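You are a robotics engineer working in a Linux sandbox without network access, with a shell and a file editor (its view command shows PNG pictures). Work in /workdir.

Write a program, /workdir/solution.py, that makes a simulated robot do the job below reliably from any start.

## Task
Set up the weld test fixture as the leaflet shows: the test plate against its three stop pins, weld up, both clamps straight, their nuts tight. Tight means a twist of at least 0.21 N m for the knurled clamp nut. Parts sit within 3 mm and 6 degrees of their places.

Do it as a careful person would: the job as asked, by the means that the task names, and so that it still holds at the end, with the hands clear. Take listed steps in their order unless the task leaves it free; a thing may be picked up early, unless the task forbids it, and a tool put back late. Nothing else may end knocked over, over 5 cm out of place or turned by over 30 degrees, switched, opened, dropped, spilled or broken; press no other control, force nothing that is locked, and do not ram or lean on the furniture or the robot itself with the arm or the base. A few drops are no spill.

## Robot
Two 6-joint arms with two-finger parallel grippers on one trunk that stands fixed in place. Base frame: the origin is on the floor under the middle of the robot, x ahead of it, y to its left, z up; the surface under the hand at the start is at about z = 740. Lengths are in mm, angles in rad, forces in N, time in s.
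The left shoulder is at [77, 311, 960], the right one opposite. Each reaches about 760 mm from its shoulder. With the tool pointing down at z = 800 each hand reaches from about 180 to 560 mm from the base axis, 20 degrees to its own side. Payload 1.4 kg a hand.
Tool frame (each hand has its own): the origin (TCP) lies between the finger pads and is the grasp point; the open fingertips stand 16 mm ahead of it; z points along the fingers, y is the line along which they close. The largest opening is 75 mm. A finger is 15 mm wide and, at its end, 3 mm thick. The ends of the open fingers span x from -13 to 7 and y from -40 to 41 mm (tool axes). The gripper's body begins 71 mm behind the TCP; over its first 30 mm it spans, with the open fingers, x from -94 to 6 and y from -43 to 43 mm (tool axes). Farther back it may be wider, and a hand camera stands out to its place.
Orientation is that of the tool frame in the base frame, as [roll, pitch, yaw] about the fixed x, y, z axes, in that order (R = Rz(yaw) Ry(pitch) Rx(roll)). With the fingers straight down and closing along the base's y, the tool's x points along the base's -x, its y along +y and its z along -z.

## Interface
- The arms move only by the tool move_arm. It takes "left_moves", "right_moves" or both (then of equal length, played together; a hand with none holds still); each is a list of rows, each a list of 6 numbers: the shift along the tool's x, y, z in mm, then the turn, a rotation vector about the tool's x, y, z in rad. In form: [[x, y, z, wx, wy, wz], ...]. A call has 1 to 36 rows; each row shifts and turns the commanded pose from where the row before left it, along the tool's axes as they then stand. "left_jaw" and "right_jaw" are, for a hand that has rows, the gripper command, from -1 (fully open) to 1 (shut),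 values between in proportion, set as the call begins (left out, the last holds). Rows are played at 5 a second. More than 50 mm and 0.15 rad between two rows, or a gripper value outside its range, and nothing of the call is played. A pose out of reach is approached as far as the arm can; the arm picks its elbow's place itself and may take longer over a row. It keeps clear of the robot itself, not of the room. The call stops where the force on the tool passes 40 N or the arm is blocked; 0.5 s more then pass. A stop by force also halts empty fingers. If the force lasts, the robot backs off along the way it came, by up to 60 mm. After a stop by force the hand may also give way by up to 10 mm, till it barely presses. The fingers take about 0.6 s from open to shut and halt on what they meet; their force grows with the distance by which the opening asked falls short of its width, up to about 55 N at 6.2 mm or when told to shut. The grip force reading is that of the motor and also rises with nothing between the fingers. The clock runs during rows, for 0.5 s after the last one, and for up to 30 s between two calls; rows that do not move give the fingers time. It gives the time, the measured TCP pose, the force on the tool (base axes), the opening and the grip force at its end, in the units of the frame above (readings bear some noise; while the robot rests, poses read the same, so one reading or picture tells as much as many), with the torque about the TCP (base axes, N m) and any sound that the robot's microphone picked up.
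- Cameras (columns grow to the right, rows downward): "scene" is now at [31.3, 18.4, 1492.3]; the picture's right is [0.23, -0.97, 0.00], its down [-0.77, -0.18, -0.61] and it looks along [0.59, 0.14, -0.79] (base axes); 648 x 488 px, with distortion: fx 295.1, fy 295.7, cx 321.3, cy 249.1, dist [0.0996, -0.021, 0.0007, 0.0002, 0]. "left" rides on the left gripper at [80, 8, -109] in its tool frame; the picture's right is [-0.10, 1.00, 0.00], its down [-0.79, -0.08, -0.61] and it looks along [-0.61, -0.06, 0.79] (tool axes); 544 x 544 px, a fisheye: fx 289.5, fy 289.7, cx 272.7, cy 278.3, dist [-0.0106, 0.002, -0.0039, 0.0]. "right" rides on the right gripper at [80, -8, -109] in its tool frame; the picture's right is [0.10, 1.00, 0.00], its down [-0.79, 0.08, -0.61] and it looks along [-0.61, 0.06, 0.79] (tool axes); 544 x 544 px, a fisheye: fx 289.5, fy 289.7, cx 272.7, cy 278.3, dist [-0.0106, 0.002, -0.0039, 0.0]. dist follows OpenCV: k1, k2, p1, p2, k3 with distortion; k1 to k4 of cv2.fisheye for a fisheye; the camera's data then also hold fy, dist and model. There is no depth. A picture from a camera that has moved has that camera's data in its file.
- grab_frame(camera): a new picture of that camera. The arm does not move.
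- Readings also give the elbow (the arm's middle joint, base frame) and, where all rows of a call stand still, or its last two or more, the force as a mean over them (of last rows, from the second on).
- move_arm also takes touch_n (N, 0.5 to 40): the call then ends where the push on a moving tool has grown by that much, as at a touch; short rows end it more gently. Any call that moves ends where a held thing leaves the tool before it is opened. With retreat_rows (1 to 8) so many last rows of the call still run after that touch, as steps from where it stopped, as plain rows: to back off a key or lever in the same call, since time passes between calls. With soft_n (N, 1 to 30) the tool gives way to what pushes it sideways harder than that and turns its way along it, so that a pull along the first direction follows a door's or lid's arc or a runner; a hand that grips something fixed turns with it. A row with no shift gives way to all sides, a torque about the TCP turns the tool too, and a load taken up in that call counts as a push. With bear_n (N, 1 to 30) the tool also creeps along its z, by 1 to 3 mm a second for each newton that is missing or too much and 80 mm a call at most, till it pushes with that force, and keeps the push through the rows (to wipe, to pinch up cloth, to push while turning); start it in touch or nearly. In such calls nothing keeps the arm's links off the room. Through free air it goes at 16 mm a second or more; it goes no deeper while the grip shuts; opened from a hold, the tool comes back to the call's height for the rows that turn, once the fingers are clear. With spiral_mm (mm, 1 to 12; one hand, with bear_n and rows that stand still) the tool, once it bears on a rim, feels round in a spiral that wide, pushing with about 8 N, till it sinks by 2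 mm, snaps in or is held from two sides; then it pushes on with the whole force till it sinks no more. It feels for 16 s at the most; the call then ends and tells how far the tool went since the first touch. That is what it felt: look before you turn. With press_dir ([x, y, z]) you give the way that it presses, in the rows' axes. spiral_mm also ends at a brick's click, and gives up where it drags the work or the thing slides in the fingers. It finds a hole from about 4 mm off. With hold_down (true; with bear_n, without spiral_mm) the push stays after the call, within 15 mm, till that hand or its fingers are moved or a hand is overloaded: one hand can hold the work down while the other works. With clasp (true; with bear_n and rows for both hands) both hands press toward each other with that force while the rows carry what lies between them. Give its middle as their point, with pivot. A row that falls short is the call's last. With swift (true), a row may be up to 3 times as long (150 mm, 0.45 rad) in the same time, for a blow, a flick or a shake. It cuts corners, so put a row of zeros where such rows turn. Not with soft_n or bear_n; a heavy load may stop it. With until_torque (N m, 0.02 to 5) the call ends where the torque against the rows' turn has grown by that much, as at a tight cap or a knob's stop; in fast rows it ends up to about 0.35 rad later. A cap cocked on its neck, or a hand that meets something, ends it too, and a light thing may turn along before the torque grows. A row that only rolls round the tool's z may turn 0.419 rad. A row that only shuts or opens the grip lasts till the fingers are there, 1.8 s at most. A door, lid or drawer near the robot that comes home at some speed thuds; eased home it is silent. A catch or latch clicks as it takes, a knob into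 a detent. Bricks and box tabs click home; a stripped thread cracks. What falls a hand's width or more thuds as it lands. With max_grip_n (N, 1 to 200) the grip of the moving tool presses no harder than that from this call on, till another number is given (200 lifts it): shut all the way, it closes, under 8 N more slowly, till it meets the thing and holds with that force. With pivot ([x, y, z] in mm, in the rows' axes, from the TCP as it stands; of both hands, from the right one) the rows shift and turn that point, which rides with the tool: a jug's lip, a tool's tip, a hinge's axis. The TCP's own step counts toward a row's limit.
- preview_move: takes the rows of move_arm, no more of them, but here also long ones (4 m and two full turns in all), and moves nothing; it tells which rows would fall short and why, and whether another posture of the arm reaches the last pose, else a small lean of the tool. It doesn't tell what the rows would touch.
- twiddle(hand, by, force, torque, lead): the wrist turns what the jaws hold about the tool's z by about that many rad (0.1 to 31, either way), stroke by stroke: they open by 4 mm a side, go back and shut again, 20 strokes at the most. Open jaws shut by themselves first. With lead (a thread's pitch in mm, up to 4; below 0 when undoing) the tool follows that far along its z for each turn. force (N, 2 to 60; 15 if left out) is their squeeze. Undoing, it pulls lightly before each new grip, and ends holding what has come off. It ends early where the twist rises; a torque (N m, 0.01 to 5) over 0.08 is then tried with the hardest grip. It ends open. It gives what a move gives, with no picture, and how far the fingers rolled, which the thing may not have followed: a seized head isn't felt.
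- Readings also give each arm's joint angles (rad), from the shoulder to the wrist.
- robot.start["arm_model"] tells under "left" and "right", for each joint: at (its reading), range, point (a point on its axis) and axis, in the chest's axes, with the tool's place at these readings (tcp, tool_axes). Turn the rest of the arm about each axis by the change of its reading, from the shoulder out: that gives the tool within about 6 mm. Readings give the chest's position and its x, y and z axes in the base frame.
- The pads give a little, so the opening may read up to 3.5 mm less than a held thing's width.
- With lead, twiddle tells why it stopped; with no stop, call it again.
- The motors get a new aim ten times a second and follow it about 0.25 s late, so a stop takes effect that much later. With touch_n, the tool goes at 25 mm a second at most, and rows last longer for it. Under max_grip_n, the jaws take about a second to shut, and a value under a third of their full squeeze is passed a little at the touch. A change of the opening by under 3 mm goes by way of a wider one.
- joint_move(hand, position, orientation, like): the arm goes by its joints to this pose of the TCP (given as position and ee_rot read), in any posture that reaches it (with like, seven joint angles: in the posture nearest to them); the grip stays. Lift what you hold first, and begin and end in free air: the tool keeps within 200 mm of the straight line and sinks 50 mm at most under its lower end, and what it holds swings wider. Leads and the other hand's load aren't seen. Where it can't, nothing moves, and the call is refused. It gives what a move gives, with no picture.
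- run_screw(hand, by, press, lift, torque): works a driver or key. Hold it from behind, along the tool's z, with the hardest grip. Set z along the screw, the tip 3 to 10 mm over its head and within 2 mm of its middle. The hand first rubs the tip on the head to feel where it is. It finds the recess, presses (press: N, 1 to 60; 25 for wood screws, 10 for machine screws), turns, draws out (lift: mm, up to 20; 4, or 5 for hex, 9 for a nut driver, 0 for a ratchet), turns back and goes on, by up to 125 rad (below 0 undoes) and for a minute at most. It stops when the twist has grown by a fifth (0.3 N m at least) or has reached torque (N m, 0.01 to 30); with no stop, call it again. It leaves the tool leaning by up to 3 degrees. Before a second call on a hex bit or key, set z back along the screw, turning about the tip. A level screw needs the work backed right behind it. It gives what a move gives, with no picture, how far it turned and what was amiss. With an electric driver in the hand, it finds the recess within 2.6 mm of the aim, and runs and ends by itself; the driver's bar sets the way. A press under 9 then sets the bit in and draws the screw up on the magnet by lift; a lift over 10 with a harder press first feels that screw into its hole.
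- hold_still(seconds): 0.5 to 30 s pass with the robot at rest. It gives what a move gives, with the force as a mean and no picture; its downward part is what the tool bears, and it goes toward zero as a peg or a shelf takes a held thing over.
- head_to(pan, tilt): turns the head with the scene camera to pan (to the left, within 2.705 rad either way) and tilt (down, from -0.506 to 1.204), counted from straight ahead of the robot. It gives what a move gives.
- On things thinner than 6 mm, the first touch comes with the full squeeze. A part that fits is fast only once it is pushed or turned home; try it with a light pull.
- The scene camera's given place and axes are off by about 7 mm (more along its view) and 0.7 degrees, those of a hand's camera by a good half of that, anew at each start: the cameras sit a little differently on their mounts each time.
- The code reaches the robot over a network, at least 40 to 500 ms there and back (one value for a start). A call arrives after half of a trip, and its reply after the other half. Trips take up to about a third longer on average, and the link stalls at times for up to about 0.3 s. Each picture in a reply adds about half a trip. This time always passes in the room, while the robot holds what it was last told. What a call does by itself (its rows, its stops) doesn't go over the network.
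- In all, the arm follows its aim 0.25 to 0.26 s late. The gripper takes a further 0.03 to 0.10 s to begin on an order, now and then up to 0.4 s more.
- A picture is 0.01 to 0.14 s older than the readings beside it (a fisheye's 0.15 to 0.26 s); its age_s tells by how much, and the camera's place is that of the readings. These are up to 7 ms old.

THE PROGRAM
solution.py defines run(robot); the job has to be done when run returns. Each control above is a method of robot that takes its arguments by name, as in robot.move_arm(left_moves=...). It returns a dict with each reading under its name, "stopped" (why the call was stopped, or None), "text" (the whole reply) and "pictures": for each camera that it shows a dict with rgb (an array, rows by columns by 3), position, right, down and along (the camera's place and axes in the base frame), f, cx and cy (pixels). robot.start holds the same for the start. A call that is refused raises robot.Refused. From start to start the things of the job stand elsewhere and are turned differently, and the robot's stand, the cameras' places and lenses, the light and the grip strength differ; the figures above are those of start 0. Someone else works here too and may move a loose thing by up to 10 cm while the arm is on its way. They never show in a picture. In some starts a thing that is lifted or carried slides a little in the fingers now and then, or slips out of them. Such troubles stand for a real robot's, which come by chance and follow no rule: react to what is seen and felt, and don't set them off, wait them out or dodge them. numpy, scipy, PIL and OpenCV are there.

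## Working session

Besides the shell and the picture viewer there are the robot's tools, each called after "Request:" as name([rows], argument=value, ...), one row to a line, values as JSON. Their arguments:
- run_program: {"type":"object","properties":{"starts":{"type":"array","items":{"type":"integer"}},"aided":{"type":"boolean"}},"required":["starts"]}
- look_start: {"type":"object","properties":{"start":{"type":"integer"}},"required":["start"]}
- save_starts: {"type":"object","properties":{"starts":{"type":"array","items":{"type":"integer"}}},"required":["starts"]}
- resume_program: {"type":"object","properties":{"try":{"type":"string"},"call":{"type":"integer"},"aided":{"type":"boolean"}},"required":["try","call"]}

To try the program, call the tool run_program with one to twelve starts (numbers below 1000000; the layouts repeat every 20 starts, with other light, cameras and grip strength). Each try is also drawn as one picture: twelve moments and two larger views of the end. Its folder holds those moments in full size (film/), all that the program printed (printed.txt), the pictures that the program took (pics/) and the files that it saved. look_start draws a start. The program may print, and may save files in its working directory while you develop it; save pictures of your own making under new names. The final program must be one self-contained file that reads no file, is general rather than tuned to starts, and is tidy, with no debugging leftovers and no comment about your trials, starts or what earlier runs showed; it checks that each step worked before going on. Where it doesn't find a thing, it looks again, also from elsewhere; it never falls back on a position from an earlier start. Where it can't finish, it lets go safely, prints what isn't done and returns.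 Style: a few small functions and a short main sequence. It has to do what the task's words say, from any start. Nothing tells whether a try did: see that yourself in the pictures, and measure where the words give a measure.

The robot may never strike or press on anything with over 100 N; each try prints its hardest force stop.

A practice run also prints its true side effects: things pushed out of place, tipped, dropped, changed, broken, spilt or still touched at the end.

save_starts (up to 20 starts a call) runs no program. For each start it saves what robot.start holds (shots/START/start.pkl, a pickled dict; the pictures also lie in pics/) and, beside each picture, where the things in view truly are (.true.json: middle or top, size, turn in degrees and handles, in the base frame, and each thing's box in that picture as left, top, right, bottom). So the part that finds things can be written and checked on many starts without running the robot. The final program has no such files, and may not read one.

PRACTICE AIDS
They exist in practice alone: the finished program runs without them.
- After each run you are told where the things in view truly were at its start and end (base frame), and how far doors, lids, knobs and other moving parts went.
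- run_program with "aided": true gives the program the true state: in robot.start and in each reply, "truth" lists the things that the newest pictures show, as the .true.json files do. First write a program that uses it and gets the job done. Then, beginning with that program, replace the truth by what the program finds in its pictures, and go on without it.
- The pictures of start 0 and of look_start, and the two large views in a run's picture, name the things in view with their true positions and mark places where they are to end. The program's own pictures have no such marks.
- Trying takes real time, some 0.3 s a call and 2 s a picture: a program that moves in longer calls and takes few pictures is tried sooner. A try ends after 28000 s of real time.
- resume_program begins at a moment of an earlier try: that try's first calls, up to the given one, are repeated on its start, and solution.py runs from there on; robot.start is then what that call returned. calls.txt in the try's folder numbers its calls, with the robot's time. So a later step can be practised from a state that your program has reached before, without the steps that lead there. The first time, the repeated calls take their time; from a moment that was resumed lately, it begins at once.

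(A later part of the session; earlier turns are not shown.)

Request:
run_program(starts=[158,159,160,161,163,164,165,167,170,172,173,177])

```text
start 158: the program ran to its end; ended at 2419 s after 1149 calls; force stops 0; side effects: none; picture: runs/043_start158/film.png
truly, at the start (base frame, mm): rest button middle [372.0, 297.0, 763.0], turned -68.0 degrees; rest button middle [387.0, 258.0, 763.0], turned -68.0 degrees; rest button middle [403.0, 219.0, 763.0], turned -68.0 degrees; stop pin middle [419.0, 180.0, 767.0], turned -68.0 degrees; stop pin middle [418.0, 316.0, 767.0], turned -68.0 degrees; stop pin middle [434.0, 277.0, 767.0], turned -68.0 degrees; heel post middle [450.0, 238.0, 769.0], turned -68.0 degrees; heel post middle [465.0, 199.0, 769.0], turned -68.0 degrees; welded test plate middle [583.0, 313.0, 747.0], turned -60.0 degrees; strap clamp middle [449.0, -194.0, 746.0], turned -72.0 degrees; thick washer middle [503.0, -335.0, 744.0], turned -127.0 degrees; strap clamp middle [540.0, -220.0, 746.0], turned -76.0 degrees; thick washer middle [549.0, -317.0, 744.0], turned -97.0 degrees; spark shield middle [620.0, -247.0, 785.0], turned -93.0 degrees; knurled clamp nut middle [438.0, -410.0, 750.0], turned 38.0 degrees; knurled clamp nut middle [687.0, -245.0, 750.0], turned -35.0 degrees
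truly, at the end (base frame, mm): rest button middle [557.0, -40.0, 763.0], turned -103.0 degrees; rest button middle [557.0, 40.0, 763.0], turned -102.0 degrees; stop pin middle [599.0, -26.0, 767.0], turned -85.0 degrees; stop pin middle [599.0, 26.0, 768.0], turned -56.0 degrees; stop pin middle [547.0, 62.0, 767.0], turned -47.0 degrees; heel post middle [566.0, -106.0, 769.0], turned -49.0 degrees; heel post middle [566.0, 106.0, 769.0], turned -103.0 degrees; welded test plate middle [567.0, -1.0, 783.0], turned -92.0 degrees; strap clamp middle [566.0, -79.0, 794.0], turned -92.0 degrees; thick washer middle [567.0, 78.0, 804.0], turned -94.0 degrees; strap clamp middle [567.0, 80.0, 794.0], turned 93.0 degrees; thick washer middle [566.0, -78.0, 804.0], turned -75.0 degrees; spark shield middle [637.0, 0.0, 799.0], turned -90.0 degrees; knurled clamp nut middle [566.0, 78.0, 818.0], turned 31.0 degrees; knurled clamp nut middle [566.0, -78.0, 818.0], turned -44.0 degrees; pin rack middle [419.0, 248.0, 751.0], turned -68.0 degrees
Trying again: the washer is not where it was.
Trying again: the nut is not where it was.
The fixture is set up.

start 159: the program ran to its end; ended at 2381 s after 963 calls; force stops 0; side effects: none; picture: runs/043_start159/film.png
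truly, at the start (base frame, mm): rest button middle [472.0, 342.0, 763.0], turned -109.0 degrees; rest button middle [458.0, 302.0, 763.0], turned -109.0 degrees; rest button middle [445.0, 263.0, 763.0], turned -109.0 degrees; stop pin middle [431.0, 223.0, 767.0], turned -109.0 degrees; stop pin middle [519.0, 326.0, 767.0], turned -109.0 degrees; stop pin middle [506.0, 286.0, 767.0], turned -109.0 degrees; heel post middle [492.0, 246.0, 769.0], turned -109.0 degrees; heel post middle [478.0, 207.0, 769.0], turned -109.0 degrees; welded test plate middle [699.0, 274.0, 747.0], turned -79.0 degrees; strap clamp middle [542.0, -166.0, 746.0], turned -77.0 degrees; thick washer middle [479.0, -197.0, 744.0], turned -78.0 degrees; strap clamp middle [601.0, -183.0, 746.0], turned -90.0 degrees; thick washer middle [599.0, -289.0, 744.0], turned -116.0 degrees; spark shield middle [700.0, -267.0, 785.0], turned -85.0 degrees; knurled clamp nut middle [412.0, -264.0, 750.0], turned -10.0 degrees; knurled clamp nut middle [487.0, -278.0, 750.0], turned 16.0 degrees
truly, at the end (base frame, mm): rest button middle [607.0, 90.0, 763.0], turned -102.0 degrees; rest button middle [607.0, 10.0, 763.0], turned -132.0 degrees; stop pin middle [597.0, 113.0, 767.0], turned -150.0 degrees; stop pin middle [649.0, 76.0, 768.0], turned -103.0 degrees; stop pin middle [649.0, 24.0, 767.0], turned -127.0 degrees; heel post middle [616.0, 156.0, 769.0], turned -151.0 degrees; heel post middle [616.0, -56.0, 769.0], turned -101.0 degrees; welded test plate middle [617.0, 50.0, 783.0], turned -91.0 degrees; strap clamp middle [617.0, 130.0, 794.0], turned 89.0 degrees; thick washer middle [616.0, 127.0, 804.0], turned -43.0 degrees; strap clamp middle [616.0, -29.0, 794.0], turned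 -88.0 degrees; thick washer middle [616.0, -27.0, 804.0], turned -96.0 degrees; spark shield middle [688.0, 50.0, 799.0], turned 90.0 degrees; knurled clamp nut middle [616.0, 128.0, 818.0], turned -29.0 degrees; knurled clamp nut middle [616.0, -28.0, 818.0], turned -16.0 degrees; pin rack middle [475.0, 274.0, 751.0], turned -109.0 degrees
The fixture is set up.

start 160: the program ran to its end; ended at 2143 s after 1045 calls; force stops 0; side effects: none; picture: runs/043_start160/film.png
truly, at the start (base frame, mm): rest button middle [488.0, 308.0, 763.0], turned -116.0 degrees; rest button middle [469.0, 270.0, 763.0], turned -116.0 degrees; rest button middle [451.0, 232.0, 763.0], turned -116.0 degrees; stop pin middle [432.0, 194.0, 767.0], turned -116.0 degrees; stop pin middle [533.0, 286.0, 767.0], turned -116.0 degrees; stop pin middle [514.0, 248.0, 767.0], turned -116.0 degrees; heel post middle [496.0, 210.0, 769.0], turned -116.0 degrees; heel post middle [477.0, 173.0, 769.0], turned -116.0 degrees; welded test plate middle [721.0, 295.0, 747.0], turned -53.0 degrees; strap clamp middle [493.0, -179.0, 746.0], turned -79.0 degrees; thick washer middle [429.0, -148.0, 744.0], turned -66.0 degrees; strap clamp middle [623.0, -184.0, 746.0], turned -88.0 degrees; thick washer middle [527.0, -283.0, 744.0], turned -57.0 degrees; spark shield middle [699.0, -240.0, 785.0], turned -106.0 degrees; knurled clamp nut middle [443.0, -269.0, 750.0], turned -21.0 degrees; knurled clamp nut middle [597.0, -296.0, 750.0], turned 3.0 degrees
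truly, at the end (base frame, mm): rest button middle [607.0, 90.0, 763.0], turned -104.0 degrees; rest button middle [607.0, 10.0, 763.0], turned -132.0 degrees; stop pin middle [597.0, 112.0, 767.0], turned -126.0 degrees; stop pin middle [649.0, 24.0, 767.0], turned -132.0 degrees; heel post middle [616.0, 156.0, 769.0], turned -156.0 degrees; heel post middle [616.0, -56.0, 769.0], turned -114.0 degrees; welded test plate middle [616.0, 50.0, 783.0], turned -92.0 degrees; strap clamp middle [617.0, 129.0, 794.0], turned 92.0 degrees; thick washer middle [616.0, 128.0, 804.0], turned -32.0 degrees; strap clamp middle [617.0, -29.0, 794.0], turned -88.0 degrees; thick washer middle [615.0, -28.0, 804.0], turned -28.0 degrees; spark shield middle [687.0, 49.0, 799.0], turned -90.0 degrees; knurled clamp nut middle [616.0, 128.0, 818.0], turned -30.0 degrees; knurled clamp nut middle [616.0, -28.0, 818.0], turned -1.0 degrees; pin rack middle [482.0, 240.0, 751.0], turned -116.0 degrees
Trying again: the nut is not where it was.
Trying again: the nut is not where it was.
The fixture is set up.

start 161: the program ran to its end; ended at 2088 s after 943 calls; force stops 0; side effects: none; picture: runs/043_start161/film.png
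truly, at the start (base frame, mm): rest button middle [396.0, 329.0, 763.0], turned -109.0 degrees; rest button middle [382.0, 289.0, 763.0], turned -109.0 degrees; rest button middle [369.0, 249.0, 763.0], turned -109.0 degrees; stop pin middle [355.0, 209.0, 767.0], turned -109.0 degrees; stop pin middle [443.0, 312.0, 767.0], turned -109.0 degrees; stop pin middle [429.0, 273.0, 767.0], turned -109.0 degrees; heel post middle [416.0, 233.0, 769.0], turned -109.0 degrees; heel post middle [402.0, 193.0, 769.0], turned -109.0 degrees; welded test plate middle [619.0, 363.0, 747.0], turned -80.0 degrees; strap clamp middle [388.0, -34.0, 746.0], turned -79.0 degrees; thick washer middle [436.0, -214.0, 744.0], turned -98.0 degrees; strap clamp middle [456.0, -11.0, 746.0], turned -104.0 degrees; thick washer middle [587.0, -95.0, 744.0], turned -119.0 degrees; spark shield middle [644.0, -200.0, 785.0], turned -87.0 degrees; knurled clamp nut middle [397.0, -267.0, 750.0], turned -21.0 degrees; knurled clamp nut middle [492.0, -289.0, 750.0], turned 28.0 degrees
truly, at the end (base frame, mm): rest button middle [557.0, 60.0, 763.0], turned -138.0 degrees; stop pin middle [547.0, 163.0, 768.0], turned -144.0 degrees; heel post middle [567.0, 206.0, 769.0], turned -175.0 degrees; heel post middle [566.0, -6.0, 769.0], turned -101.0 degrees; welded test plate middle [567.0, 101.0, 783.0], turned -91.0 degrees; strap clamp middle [567.0, 21.0, 794.0], turned -91.0 degrees; thick washer middle [567.0, 178.0, 804.0], turned -59.0 degrees; strap clamp middle [567.0, 179.0, 794.0], turned 89.0 degrees; thick washer middle [565.0, 22.0, 804.0], turned -101.0 degrees; spark shield middle [637.0, 99.0, 799.0], turned -90.0 degrees; knurled clamp nut middle [566.0, 178.0, 818.0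], turned -29.0 degrees; knurled clamp nut middle [566.0, 22.0, 818.0], turned 13.0 degrees; pin rack middle [399.0, 261.0, 751.0], turned -109.0 degrees
The fixture is set up.

start 163: the program ran to its end; ended at 1875 s after 848 calls; force stops 0; side effects: none; picture: runs/043_start163/film.png
truly, at the start (base frame, mm): rest button middle [470.0, 337.0, 763.0], turned -125.0 degrees; rest button middle [446.0, 303.0, 763.0], turned -125.0 degrees; rest button middle [422.0, 269.0, 763.0], turned -125.0 degrees; stop pin middle [397.0, 234.0, 767.0], turned -125.0 degrees; stop pin middle [511.0, 308.0, 767.0], turned -125.0 degrees; stop pin middle [487.0, 274.0, 767.0], turned -125.0 degrees; heel post middle [462.0, 240.0, 769.0], turned -125.0 degrees; heel post middle [438.0, 205.0, 769.0], turned -125.0 degrees; welded test plate middle [656.0, 351.0, 747.0], turned -50.0 degrees; strap clamp middle [455.0, -95.0, 746.0], turned -73.0 degrees; thick washer middle [488.0, -285.0, 744.0], turned -123.0 degrees; strap clamp middle [565.0, -150.0, 746.0], turned -91.0 degrees; thick washer middle [580.0, -243.0, 744.0], turned -111.0 degrees; spark shield middle [651.0, -244.0, 785.0], turned -98.0 degrees; knurled clamp nut middle [406.0, -187.0, 750.0], turned 28.0 degrees; knurled clamp nut middle [425.0, -327.0, 750.0], turned 23.0 degrees
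truly, at the end (base frame, mm): rest button middle [557.0, 90.0, 763.0], turned -116.0 degrees; rest button middle [557.0, 10.0, 763.0], turned 167.0 degrees; stop pin middle [547.0, 112.0, 767.0], turned -132.0 degrees; stop pin middle [599.0, 76.0, 768.0], turned -170.0 degrees; stop pin middle [599.0, 24.0, 767.0], turned -169.0 degrees; heel post middle [566.0, 156.0, 769.0], turned -169.0 degrees; heel post middle [566.0, -56.0, 769.0], turned -132.0 degrees; welded test plate middle [567.0, 49.0, 783.0], turned -92.0 degrees; strap clamp middle [566.0, -29.0, 794.0], turned -89.0 degrees; thick washer middle [567.0, 128.0, 804.0], turned -88.0 degrees; strap clamp middle [567.0, 130.0, 794.0], turned 89.0 degrees; thick washer middle [566.0, -28.0, 804.0], turned -90.0 degrees; spark shield middle [637.0, 49.0, 799.0], turned -90.0 degrees; knurled clamp nut middle [566.0, 128.0, 818.0], turned 12.0 degrees; knurled clamp nut middle [566.0, -28.0, 818.0], turned -1.0 degrees; pin rack middle [454.0, 271.0, 751.0], turned -125.0 degrees
The fixture is set up.

start 164: the program ran to its end; ended at 2141 s after 973 calls; force stops 0; side effects: none; picture: runs/043_start164/film.png
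truly, at the start (base frame, mm): rest button middle [485.0, 366.0, 763.0], turned -87.0 degrees; rest button middle [487.0, 324.0, 763.0], turned -87.0 degrees; rest button middle [489.0, 282.0, 763.0], turned -87.0 degrees; stop pin middle [492.0, 240.0, 767.0], turned -87.0 degrees; stop pin middle [534.0, 369.0, 767.0], turned -87.0 degrees; stop pin middle [537.0, 327.0, 767.0], turned -87.0 degrees; heel post middle [539.0, 285.0, 769.0], turned -87.0 degrees; heel post middle [542.0, 243.0, 769.0], turned -87.0 degrees; welded test plate middle [694.0, 289.0, 747.0], turned -69.0 degrees; strap clamp middle [511.0, -231.0, 746.0], turned -82.0 degrees; thick washer middle [397.0, -184.0, 744.0], turned -55.0 degrees; strap clamp middle [574.0, -210.0, 746.0], turned -115.0 degrees; thick washer middle [572.0, -339.0, 744.0], turned -56.0 degrees; spark shield middle [657.0, -307.0, 785.0], turned -103.0 degrees; knurled clamp nut middle [557.0, -427.0, 750.0], turned 8.0 degrees; knurled clamp nut middle [495.0, -396.0, 750.0], turned -21.0 degrees
truly, at the end (base frame, mm): rest button middle [557.0, -40.0, 763.0], turned -132.0 degrees; rest button middle [557.0, 40.0, 763.0], turned -73.0 degrees; stop pin middle [599.0, -26.0, 767.0], turned -115.0 degrees; stop pin middle [599.0, 26.0, 767.0], turned -136.0 degrees; stop pin middle [547.0, 62.0, 767.0], turned -96.0 degrees; heel post middle [566.0, -106.0, 769.0], turned -60.0 degrees; heel post middle [566.0, 106.0, 769.0], turned -132.0 degrees; welded test plate middle [567.0, 0.0, 783.0], turned -90.0 degrees; strap clamp middle [567.0, 80.0, 794.0], turned 91.0 degrees; thick washer middle [566.0, 77.0, 804.0], turned -27.0 degrees; strap clamp middle [566.0, -79.0, 794.0], turned -91.0 degrees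; thick washer middle [566.0, -77.0, 804.0], turned -24.0 degrees; spark shield middle [637.0, 0.0, 799.0], turned -90.0 degrees; knurled clamp nut middle [566.0, -78.0, 818.0], turned 2.0 degrees; knurled clamp nut middle [566.0, 78.0, 818.0], turned -157.0 degrees; pin rack middle [513.0, 305.0, 751.0], turned -87.0 degrees
Trying again: the nut is not where it was.
Trying again: the nut is not where it was.
The fixture is set up.

start 165: the program ran to its end; ended at 2015 s after 937 calls; force stops 0; side effects: none; picture: runs/043_start165/film.png
truly, at the start (base frame, mm): rest button middle [389.0, 329.0, 763.0], turned -100.0 degrees; rest button middle [381.0, 288.0, 763.0], turned -100.0 degrees; rest button middle [374.0, 246.0, 763.0], turned -100.0 degrees; stop pin middle [367.0, 205.0, 767.0], turned -100.0 degrees; stop pin middle [438.0, 320.0, 767.0], turned -100.0 degrees; stop pin middle [431.0, 279.0, 767.0], turned -100.0 degrees; heel post middle [424.0, 238.0, 769.0], turned -100.0 degrees; heel post middle [416.0, 196.0, 769.0], turned -100.0 degrees; welded test plate middle [665.0, 368.0, 747.0], turned -78.0 degrees; strap clamp middle [418.0, -2.0, 746.0], turned -60.0 degrees; thick washer middle [440.0, -145.0, 744.0], turned -86.0 degrees; strap clamp middle [527.0, -111.0, 746.0], turned -67.0 degrees; thick washer middle [584.0, -126.0, 744.0], turned -122.0 degrees; spark shield middle [690.0, -197.0, 785.0], turned -87.0 degrees; knurled clamp nut middle [373.0, -146.0, 750.0], turned 27.0 degrees; knurled clamp nut middle [513.0, -299.0, 750.0], turned -22.0 degrees
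truly, at the end (base frame, mm): rest button middle [557.0, 140.0, 763.0], turned -56.0 degrees; rest button middle [557.0, 60.0, 763.0], turned -120.0 degrees; stop pin middle [547.0, 162.0, 767.0], turned -148.0 degrees; stop pin middle [599.0, 126.0, 768.0], turned -144.0 degrees; stop pin middle [599.0, 74.0, 767.0], turned -120.0 degrees; heel post middle [566.0, 206.0, 769.0], turned -138.0 degrees; heel post middle [566.0, -6.0, 769.0], turned -96.0 degrees; welded test plate middle [567.0, 99.0, 783.0], turned -92.0 degrees; strap clamp middle [566.0, 21.0, 794.0], turned -89.0 degrees; thick washer middle [567.0, 178.0, 804.0], turned -57.0 degrees; strap clamp middle [567.0, 179.0, 794.0], turned 91.0 degrees; thick washer middle [565.0, 23.0, 804.0], turned -111.0 degrees; spark shield middle [637.0, 99.0, 799.0], turned -90.0 degrees; knurled clamp nut middle [566.0, 178.0, 818.0], turned 9.0 degrees; knurled clamp nut middle [566.0, 22.0, 818.0], turned -39.0 degrees; pin rack middle [403.0, 263.0, 751.0], turned -100.0 degrees
The fixture is set up.

start 167: the program ran to its end; ended at 2457 s after 995 calls; force stops 0; side effects: none; picture: runs/043_start167/film.png
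truly, at the start (base frame, mm): rest button middle [441.0, 333.0, 763.0], turned -75.0 degrees; rest button middle [452.0, 292.0, 763.0], turned -75.0 degrees; rest button middle [463.0, 252.0, 763.0], turned -75.0 degrees; stop pin middle [473.0, 211.0, 767.0], turned -75.0 degrees; stop pin middle [490.0, 346.0, 767.0], turned -75.0 degrees; stop pin middle [500.0, 305.0, 767.0], turned -75.0 degrees; heel post middle [511.0, 264.0, 769.0], turned -75.0 degrees; heel post middle [522.0, 224.0, 769.0], turned -75.0 degrees; welded test plate middle [640.0, 220.0, 747.0], turned -113.0 degrees; strap clamp middle [449.0, -209.0, 746.0], turned -77.0 degrees; thick washer middle [465.0, -288.0, 744.0], turned -109.0 degrees; strap clamp middle [535.0, -195.0, 746.0], turned -86.0 degrees; thick washer middle [565.0, -339.0, 744.0], turned -127.0 degrees; spark shield middle [635.0, -279.0, 785.0], turned -101.0 degrees; knurled clamp nut middle [455.0, -354.0, 750.0], turned -36.0 degrees; knurled clamp nut middle [557.0, -405.0, 750.0], turned -27.0 degrees
truly, at the end (base frame, mm): rest button middle [557.0, -40.0, 763.0], turned -120.0 degrees; rest button middle [557.0, 40.0, 763.0], turned -60.0 degrees; stop pin middle [599.0, -26.0, 767.0], turned -102.0 degrees; stop pin middle [599.0, 26.0, 768.0], turned -127.0 degrees; stop pin middle [547.0, 63.0, 768.0], turned -84.0 degrees; heel post middle [566.0, -106.0, 769.0], turned -54.0 degrees; heel post middle [566.0, 106.0, 769.0], turned -114.0 degrees; welded test plate middle [567.0, 0.0, 783.0], turned 88.0 degrees; strap clamp middle [567.0, -79.0, 794.0], turned -89.0 degrees; thick washer middle [565.0, -77.0, 804.0], turned -85.0 degrees; strap clamp middle [567.0, 80.0, 794.0], turned 88.0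 degrees; thick washer middle [566.0, 79.0, 804.0], turned -92.0 degrees; spark shield middle [637.0, 0.0, 799.0], turned -90.0 degrees; knurled clamp nut middle [566.0, 78.0, 818.0], turned -43.0 degrees; knurled clamp nut middle [566.0, -78.0, 818.0], turned -40.0 degrees; pin rack middle [481.0, 278.0, 751.0], turned -75.0 degrees
Trying again: the clamp is not where it was.
The fixture is set up.

start 170: the program ran to its end; ended at 1992 s after 953 calls; force stops 0; side effects: none; picture: runs/043_start170/film.png
truly, at the start (base frame, mm): rest button middle [503.0, 313.0, 763.0], turned -85.0 degrees; rest button middle [506.0, 272.0, 763.0], turned -85.0 degrees; rest button middle [510.0, 230.0, 763.0], turned -85.0 degrees; stop pin middle [513.0, 188.0, 767.0], turned -85.0 degrees; stop pin middle [553.0, 317.0, 767.0], turned -85.0 degrees; stop pin middle [556.0, 276.0, 767.0], turned -85.0 degrees; heel post middle [560.0, 234.0, 769.0], turned -85.0 degrees; heel post middle [563.0, 192.0, 769.0], turned -85.0 degrees; welded test plate middle [651.0, 249.0, 747.0], turned -77.0 degrees; strap clamp middle [429.0, -109.0, 746.0], turned -87.0 degrees; thick washer middle [365.0, -258.0, 744.0], turned -58.0 degrees; strap clamp middle [504.0, -208.0, 746.0], turned -59.0 degrees; thick washer middle [584.0, -311.0, 744.0], turned -70.0 degrees; spark shield middle [660.0, -280.0, 785.0], turned -75.0 degrees; knurled clamp nut middle [389.0, -330.0, 750.0], turned 17.0 degrees; knurled clamp nut middle [586.0, -424.0, 750.0], turned -25.0 degrees
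truly, at the end (base frame, mm): rest button middle [557.0, -40.0, 763.0], turned -124.0 degrees; rest button middle [557.0, 40.0, 763.0], turned -65.0 degrees; stop pin middle [599.0, -26.0, 767.0], turned -103.0 degrees; stop pin middle [599.0, 26.0, 768.0], turned -72.0 degrees; stop pin middle [547.0, 63.0, 767.0], turned -90.0 degrees; heel post middle [565.0, -106.0, 769.0], turned -60.0 degrees; heel post middle [566.0, 106.0, 769.0], turned -126.0 degrees; welded test plate middle [567.0, 0.0, 783.0], turned -92.0 degrees; strap clamp middle [565.0, -79.0, 794.0], turned -91.0 degrees; thick washer middle [565.0, 78.0, 804.0], turned -23.0 degrees; strap clamp middle [567.0, 79.0, 794.0], turned 88.0 degrees; thick washer middle [566.0, -77.0, 804.0], turned -41.0 degrees; spark shield middle [637.0, 0.0, 799.0], turned 90.0 degrees; knurled clamp nut middle [566.0, 78.0, 818.0], turned -18.0 degrees; knurled clamp nut middle [566.0, -78.0, 818.0], turned -44.0 degrees; pin rack middle [533.0, 253.0, 751.0], turned -85.0 degrees
The fixture is set up.

start 172: the program ran to its end; ended at 2534 s after 995 calls; force stops 0; side effects: none; picture: runs/043_start172/film.png
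truly, at the start (base frame, mm): rest button middle [375.0, 319.0, 763.0], turned -69.0 degrees; rest button middle [390.0, 280.0, 763.0], turned -69.0 degrees; rest button middle [405.0, 241.0, 763.0], turned -69.0 degrees; stop pin middle [421.0, 202.0, 767.0], turned -69.0 degrees; stop pin middle [421.0, 337.0, 767.0], turned -69.0 degrees; stop pin middle [436.0, 298.0, 767.0], turned -69.0 degrees; heel post middle [452.0, 259.0, 769.0], turned -69.0 degrees; heel post middle [467.0, 220.0, 769.0], turned -69.0 degrees; welded test plate middle [667.0, 303.0, 747.0], turned -65.0 degrees; strap clamp middle [461.0, -175.0, 746.0], turned -97.0 degrees; thick washer middle [383.0, -271.0, 744.0], turned -85.0 degrees; strap clamp middle [524.0, -207.0, 746.0], turned -69.0 degrees; thick washer middle [620.0, -172.0, 744.0], turned -59.0 degrees; spark shield middle [653.0, -295.0, 785.0], turned -76.0 degrees; knurled clamp nut middle [384.0, -372.0, 750.0], turned -18.0 degrees; knurled clamp nut middle [526.0, -357.0, 750.0], turned -7.0 degrees
truly, at the end (base frame, mm): rest button middle [557.0, -40.0, 763.0], turned -102.0 degrees; rest button middle [557.0, 40.0, 763.0], turned -97.0 degrees; stop pin middle [599.0, -26.0, 767.0], turned -90.0 degrees; stop pin middle [599.0, 26.0, 768.0], turned -116.0 degrees; stop pin middle [547.0, 63.0, 768.0], turned -48.0 degrees; heel post middle [566.0, -106.0, 769.0], turned -43.0 degrees; heel post middle [566.0, 106.0, 769.0], turned -108.0 degrees; welded test plate middle [567.0, 0.0, 783.0], turned -92.0 degrees; strap clamp middle [566.0, 80.0, 794.0], turned 90.0 degrees; thick washer middle [567.0, 78.0, 804.0], turned -47.0 degrees; strap clamp middle [566.0, -79.0, 794.0], turned -88.0 degrees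; thick washer middle [566.0, -77.0, 804.0], turned 5.0 degrees; spark shield middle [637.0, -1.0, 799.0], turned 90.0 degrees; knurled clamp nut middle [566.0, 78.0, 818.0], turned -53.0 degrees; knurled clamp nut middle [566.0, -78.0, 818.0], turned -25.0 degrees; pin rack middle [421.0, 270.0, 751.0], turned -69.0 degrees
The fixture is set up.

start 173: the program ran to its end; ended at 2569 s after 1011 calls; force stops 0; side effects: none; picture: runs/043_start173/film.png
truly, at the start (base frame, mm): rest button middle [446.0, 308.0, 763.0], turned -99.0 degrees; rest button middle [439.0, 266.0, 763.0], turned -99.0 degrees; rest button middle [433.0, 225.0, 763.0], turned -99.0 degrees; stop pin middle [427.0, 183.0, 767.0], turned -99.0 degrees; stop pin middle [495.0, 300.0, 767.0], turned -99.0 degrees; stop pin middle [489.0, 259.0, 767.0], turned -99.0 degrees; heel post middle [482.0, 217.0, 769.0], turned -99.0 degrees; heel post middle [476.0, 176.0, 769.0], turned -99.0 degrees; welded test plate middle [680.0, 283.0, 747.0], turned -49.0 degrees; strap clamp middle [528.0, -113.0, 746.0], turned -50.0 degrees; thick washer middle [526.0, -182.0, 744.0], turned -104.0 degrees; strap clamp middle [610.0, -182.0, 746.0], turned -78.0 degrees; thick washer middle [586.0, -265.0, 744.0], turned -82.0 degrees; spark shield middle [713.0, -232.0, 785.0], turned -63.0 degrees; knurled clamp nut middle [461.0, -328.0, 750.0], turned -11.0 degrees; knurled clamp nut middle [532.0, -300.0, 750.0], turned -19.0 degrees
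truly, at the end (base frame, mm): rest button middle [607.0, 90.0, 763.0], turned -73.0 degrees; rest button middle [607.0, 10.0, 763.0], turned -125.0 degrees; stop pin middle [597.0, 112.0, 767.0], turned -144.0 degrees; stop pin middle [649.0, 76.0, 768.0], turned -86.0 degrees; stop pin middle [649.0, 24.0, 767.0], turned -126.0 degrees; heel post middle [616.0, 156.0, 769.0], turned -138.0 degrees; heel post middle [616.0, -56.0, 769.0], turned -96.0 degrees; welded test plate middle [617.0, 49.0, 783.0], turned -92.0 degrees; strap clamp middle [617.0, 129.0, 794.0], turned 88.0 degrees; thick washer middle [616.0, -28.0, 804.0], turned -95.0 degrees; strap clamp middle [616.0, -29.0, 794.0], turned -89.0 degrees; thick washer middle [616.0, 127.0, 804.0], turned -36.0 degrees; spark shield middle [687.0, 50.0, 799.0], turned 90.0 degrees; knurled clamp nut middle [616.0, -28.0, 818.0], turned -26.0 degrees; knurled clamp nut middle [616.0, 128.0, 818.0], turned -26.0 degrees; pin rack middle [461.0, 242.0, 751.0], turned -99.0 degrees
Trying again: the washer is not where it was.
The fixture is set up.

start 177: the program ran to its end; ended at 2080 s after 1000 calls; force stops 4, the hardest at 44 N; side effects: none; picture: runs/043_start177/film.png
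truly, at the start (base frame, mm): rest button middle [479.0, 296.0, 763.0], turned -116.0 degrees; rest button middle [461.0, 258.0, 763.0], turned -116.0 degrees; rest button middle [442.0, 220.0, 763.0], turned -116.0 degrees; stop pin middle [424.0, 182.0, 767.0], turned -116.0 degrees; stop pin middle [524.0, 274.0, 767.0], turned -116.0 degrees; stop pin middle [506.0, 236.0, 767.0], turned -116.0 degrees; heel post middle [487.0, 198.0, 769.0], turned -116.0 degrees; heel post middle [469.0, 161.0, 769.0], turned -116.0 degrees; welded test plate middle [635.0, 260.0, 747.0], turned -74.0 degrees; strap clamp middle [387.0, -153.0, 746.0], turned -80.0 degrees; thick washer middle [566.0, -342.0, 744.0], turned -57.0 degrees; strap clamp middle [468.0, -134.0, 746.0], turned -65.0 degrees; thick washer middle [678.0, -176.0, 744.0], turned -114.0 degrees; spark shield middle [669.0, -298.0, 785.0], turned -101.0 degrees; knurled clamp nut middle [408.0, -350.0, 750.0], turned -32.0 degrees; knurled clamp nut middle [506.0, -373.0, 750.0], turned 21.0 degrees
truly, at the end (base frame, mm): rest button middle [557.0, 40.0, 763.0], turned -108.0 degrees; rest button middle [557.0, -40.0, 763.0], turned -132.0 degrees; stop pin middle [547.0, 63.0, 768.0], turned -113.0 degrees; stop pin middle [599.0, 26.0, 767.0], turned -164.0 degrees; stop pin middle [599.0, -26.0, 767.0], turned -132.0 degrees; heel post middle [566.0, 106.0, 769.0], turned -156.0 degrees; heel post middle [566.0, -106.0, 769.0], turned -120.0 degrees; welded test plate middle [566.0, 0.0, 783.0], turned -91.0 degrees; strap clamp middle [566.0, -79.0, 794.0], turned -88.0 degrees; thick washer middle [567.0, 78.0, 804.0], turned -17.0 degrees; strap clamp middle [567.0, 80.0, 794.0], turned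 90.0 degrees; thick washer middle [566.0, -78.0, 804.0], turned -59.0 degrees; spark shield middle [637.0, -1.0, 799.0], turned -90.0 degrees; knurled clamp nut middle [566.0, 78.0, 818.0], turned -64.0 degrees; knurled clamp nut middle [566.0, -78.0, 818.0], turned 9.0 degrees; pin rack middle [474.0, 228.0, 751.0], turned -116.0 degrees
Trying again: the washer has shifted in the fingers.
The fixture is set up.
```

```bash
cd /workdir && cp solution.py old/final_043.py && rm -rf old/src_043 && cp -r src old/src_043 && ls runs/043_start177 runs/043_start177/film && cat runs/043_start177/printed.txt | cut -c1-300 && head -3 runs/043_start177/calls.txt | cut -c1-300; grep -n -i "force\|stop" runs/043_start177/calls.txt | cut -c1-260 | head
```

```text
runs/043_start177:
calls.txt
film
film.png
pics
printed.txt
solution.py

runs/043_start177/film:
00_0s.png
01_51s.png
02_107s.png
03_201s.png
04_318s.png
05_501s.png
06_734s.png
07_911s.png
08_1124s.png
09_1399s.png
10_1726s.png
11_2080s.png
Trying again: the washer has shifted in the fingers.
The fixture is set up.
1 1.2 s head_to
2 1.4 s grab_frame
3 5.1 s move_arm
```

View /workdir/runs/043_start177/film.png

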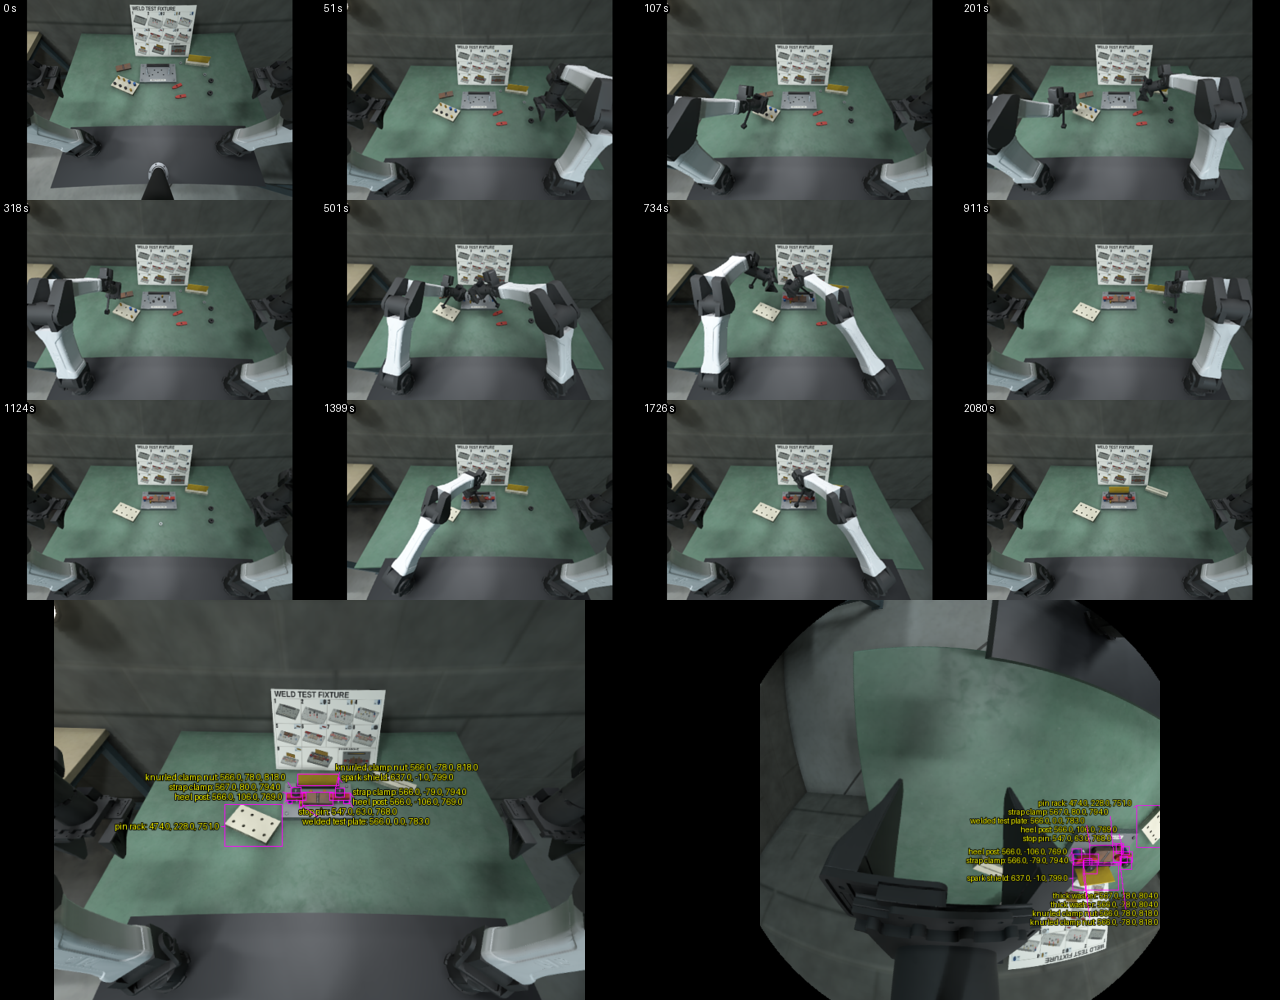

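```bash
cd /workdir && cat > tmp/ev.py <<'EOF'
import glob,os,cv2,numpy as np,sys
rows=[]
for st in sys.argv[1:]:
    d=f'runs/043_start{st}'; C=[l.split() for l in open(d+'/calls.txt')]
    P=sorted(glob.glob(d+'/pics/*.png'),key=lambda p:int(os.path.basename(p).split('_')[0]))[3:]
    G=[c for c in C if c[3]=='grab_frame']; assert len(G)==len(P),(len(G),len(P))
    last=0
    for i,(c,p) in enumerate(zip(G,P)):
        if 'scene' in p and int(c[0])>100:
            if int(c[0])-last>25:
                ims=[]
                for k in (i-3,i-2,i-1,i,i+1):
                    im=cv2.imread(P[k]); im=im[130:370,200:520] if 'scene' in P[k] else im[::-1,::-1][60:420,32:512]
                    im=cv2.resize(im,(280,210)); cv2.putText(im,f'{st} c{G[k][0]}',(3,16),0,.55,(0,255,255),2); ims.append(im)
                rows.append(np.hstack(ims))
            last=int(c[0])
cv2.imwrite('tmp/a.png',np.vstack(rows))
EOF
rm -f tmp/a.png; python3 tmp/ev.py 158 160 164 167 173 177
```

```text
(no output)
```

View /workdir/tmp/a.png

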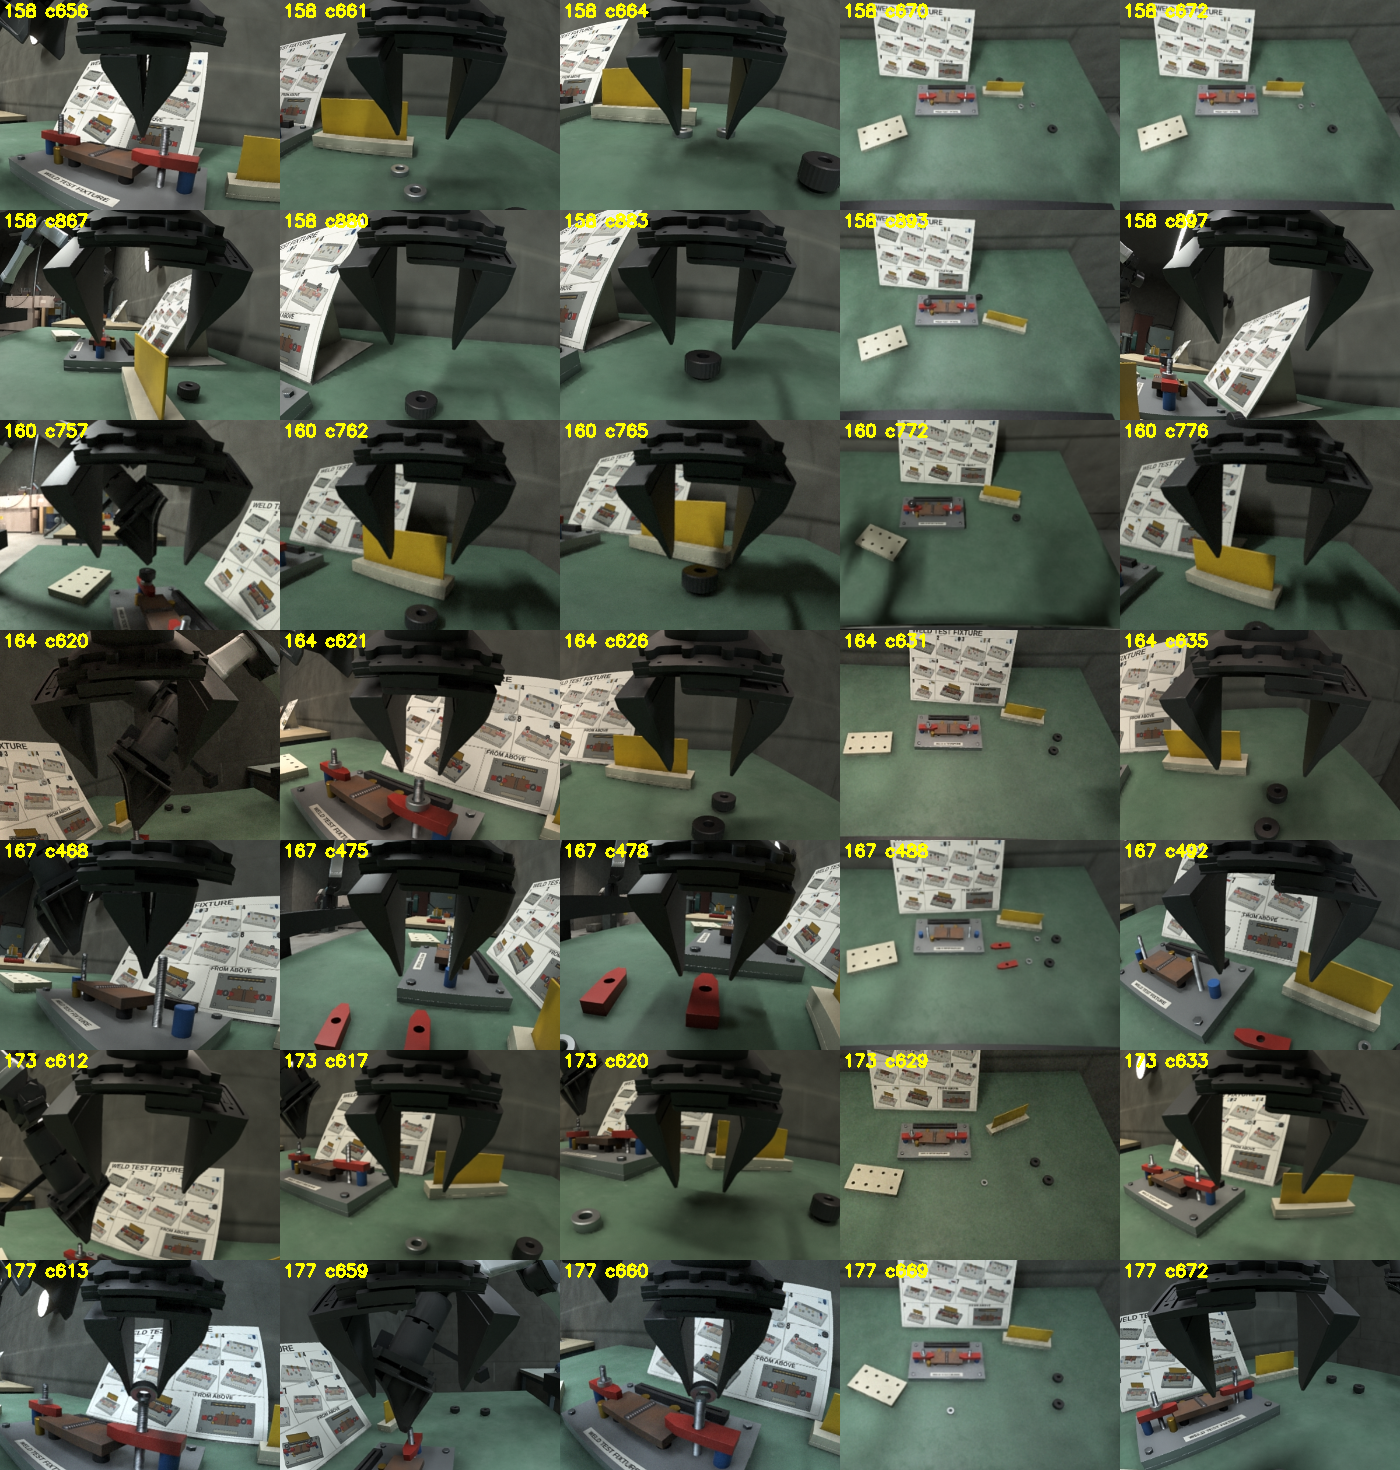

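```bash
cd /workdir && export OMP_NUM_THREADS=1 OPENBLAS_NUM_THREADS=1 && cat > tmp/ev2.py <<'EOF'
import glob,os,cv2,numpy as np,sys
rows=[]
for st,lo,hi in ((160,760,815),(164,624,680)):
    d=f'runs/043_start{st}'; C=[l.split() for l in open(d+'/calls.txt')]
    P=sorted(glob.glob(d+'/pics/*.png'),key=lambda p:int(os.path.basename(p).split('_')[0]))[3:]
    G=[c for c in C if c[3]=='grab_frame']
    print(st,' '.join(f"{c[0]}{c[3][0]}{float(c[1])-float(b[1]):.0f}" for b,c in zip(C[lo-2:hi],C[lo-1:hi])))
    ims=[]
    for c,p in zip(G,P):
        if lo<=int(c[0])<=hi and 'right' in p:
            im=cv2.imread(p)[::-1,::-1][224:504,132:412].copy(); im=((im/255)**.7*255).astype(np.uint8)
            cv2.putText(im,f'{st} c{c[0]} p{os.path.basename(p)[:3]}',(3,16),0,.55,(0,255,255),2); ims.append(im)
    ims=(ims+[ims[0]*0]*10)[:10]; rows+=[np.hstack(ims[:5]),np.hstack(ims[5:])]
cv2.imwrite('tmp/a.png',np.vstack(rows))
EOF
rm -f tmp/a.png; python3 tmp/ev2.py; grep -E "refit nut.* 7[34][0-9]\.[0-9 ]\]$" runs/0{20,21,22,23,24,25,39,40}_start*/log.txt | awk '{print $4, $1}' | sort -n | head -24 | tr '\n' ';'; grep -E "refit nut.* 7[34][0-9]\.[0-9 ]\]$" runs/0{20,21,22,23,24,25,39,40}_start*/log.txt | wc -l
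```

```text
160 760h1 761h1 762g0 763m2 764h1 765g0 766m2 767m2 768m8 769m1 770m6 771h1 772g0 773m3 774m6 775h1 776g0 777m4 778m2 779h1 780h1 781g0 782m2 783h1 784g0 785m2 786m2 787m6 788h1 789g0 790m3 791m6 792h1 793g0 794m4 795h1 796g0 797m4 798h1 799g0 800m10 801m3 802h1 803g0 804m2 805h1 806g0 807m2 808m1 809m1 810m2 811m4 812m2 813m7 814h1 815g0
164 624m6 625h1 626g0 627m2 628m2 629m4 630h1 631g0 632m2 633m4 634h1 635g0 636m5 637h1 638g0 639m5 640h1 641g0 642m12 643m4 644h1 645g0 646m2 647h1 648g0 649m2 650m1 651m2 652m2 653m3 654m4 655h1 656g0 657m3 658m6 659h1 660g0 661m4 662h1 663g0 664m4 665h1 666g0 667m14 668m5 669h1 670g0 671m2 672h1 673g0 674m2 675m1 676m2 677m2 678m8 679m2 680m2
0.01/0 runs/021_start92/log.txt:749;0.51/46 runs/025_start123/log.txt:636;0.53/50 runs/039_start143/log.txt:563;0.56/46 runs/024_start100/log.txt:990;0.57/42 runs/039_start153/log.txt:613;0.57/48 runs/020_start60/log.txt:780;0.59/50 runs/024_start101/log.txt:912;0.59/50 runs/040_start140/log.txt:790;0.60/51 runs/021_start90/log.txt:813;0.61/57 runs/024_start110/log.txt:721;0.62/59 runs/021_start90/log.txt:917;0.64/53 runs/025_start120/log.txt:745;0.64/55 runs/024_start108/log.txt:576;0.64/63 runs/024_start108/log.txt:681;0.65/53 runs/020_start64/log.txt:571;0.67/56 runs/021_start90/log.txt:931;0.67/60 runs/020_start67/log.txt:798;0.67/63 runs/039_start140/log.txt:1687;0.68/57 runs/040_start148/log.txt:567;0.68/58 runs/020_start67/log.txt:679;0.68/63 runs/040_start140/log.txt:680;0.68/65 runs/024_start108/log.txt:573;0.69/66 runs/039_start145/log.txt:665;0.70/71 runs/021_start90/log.txt:914;289
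```

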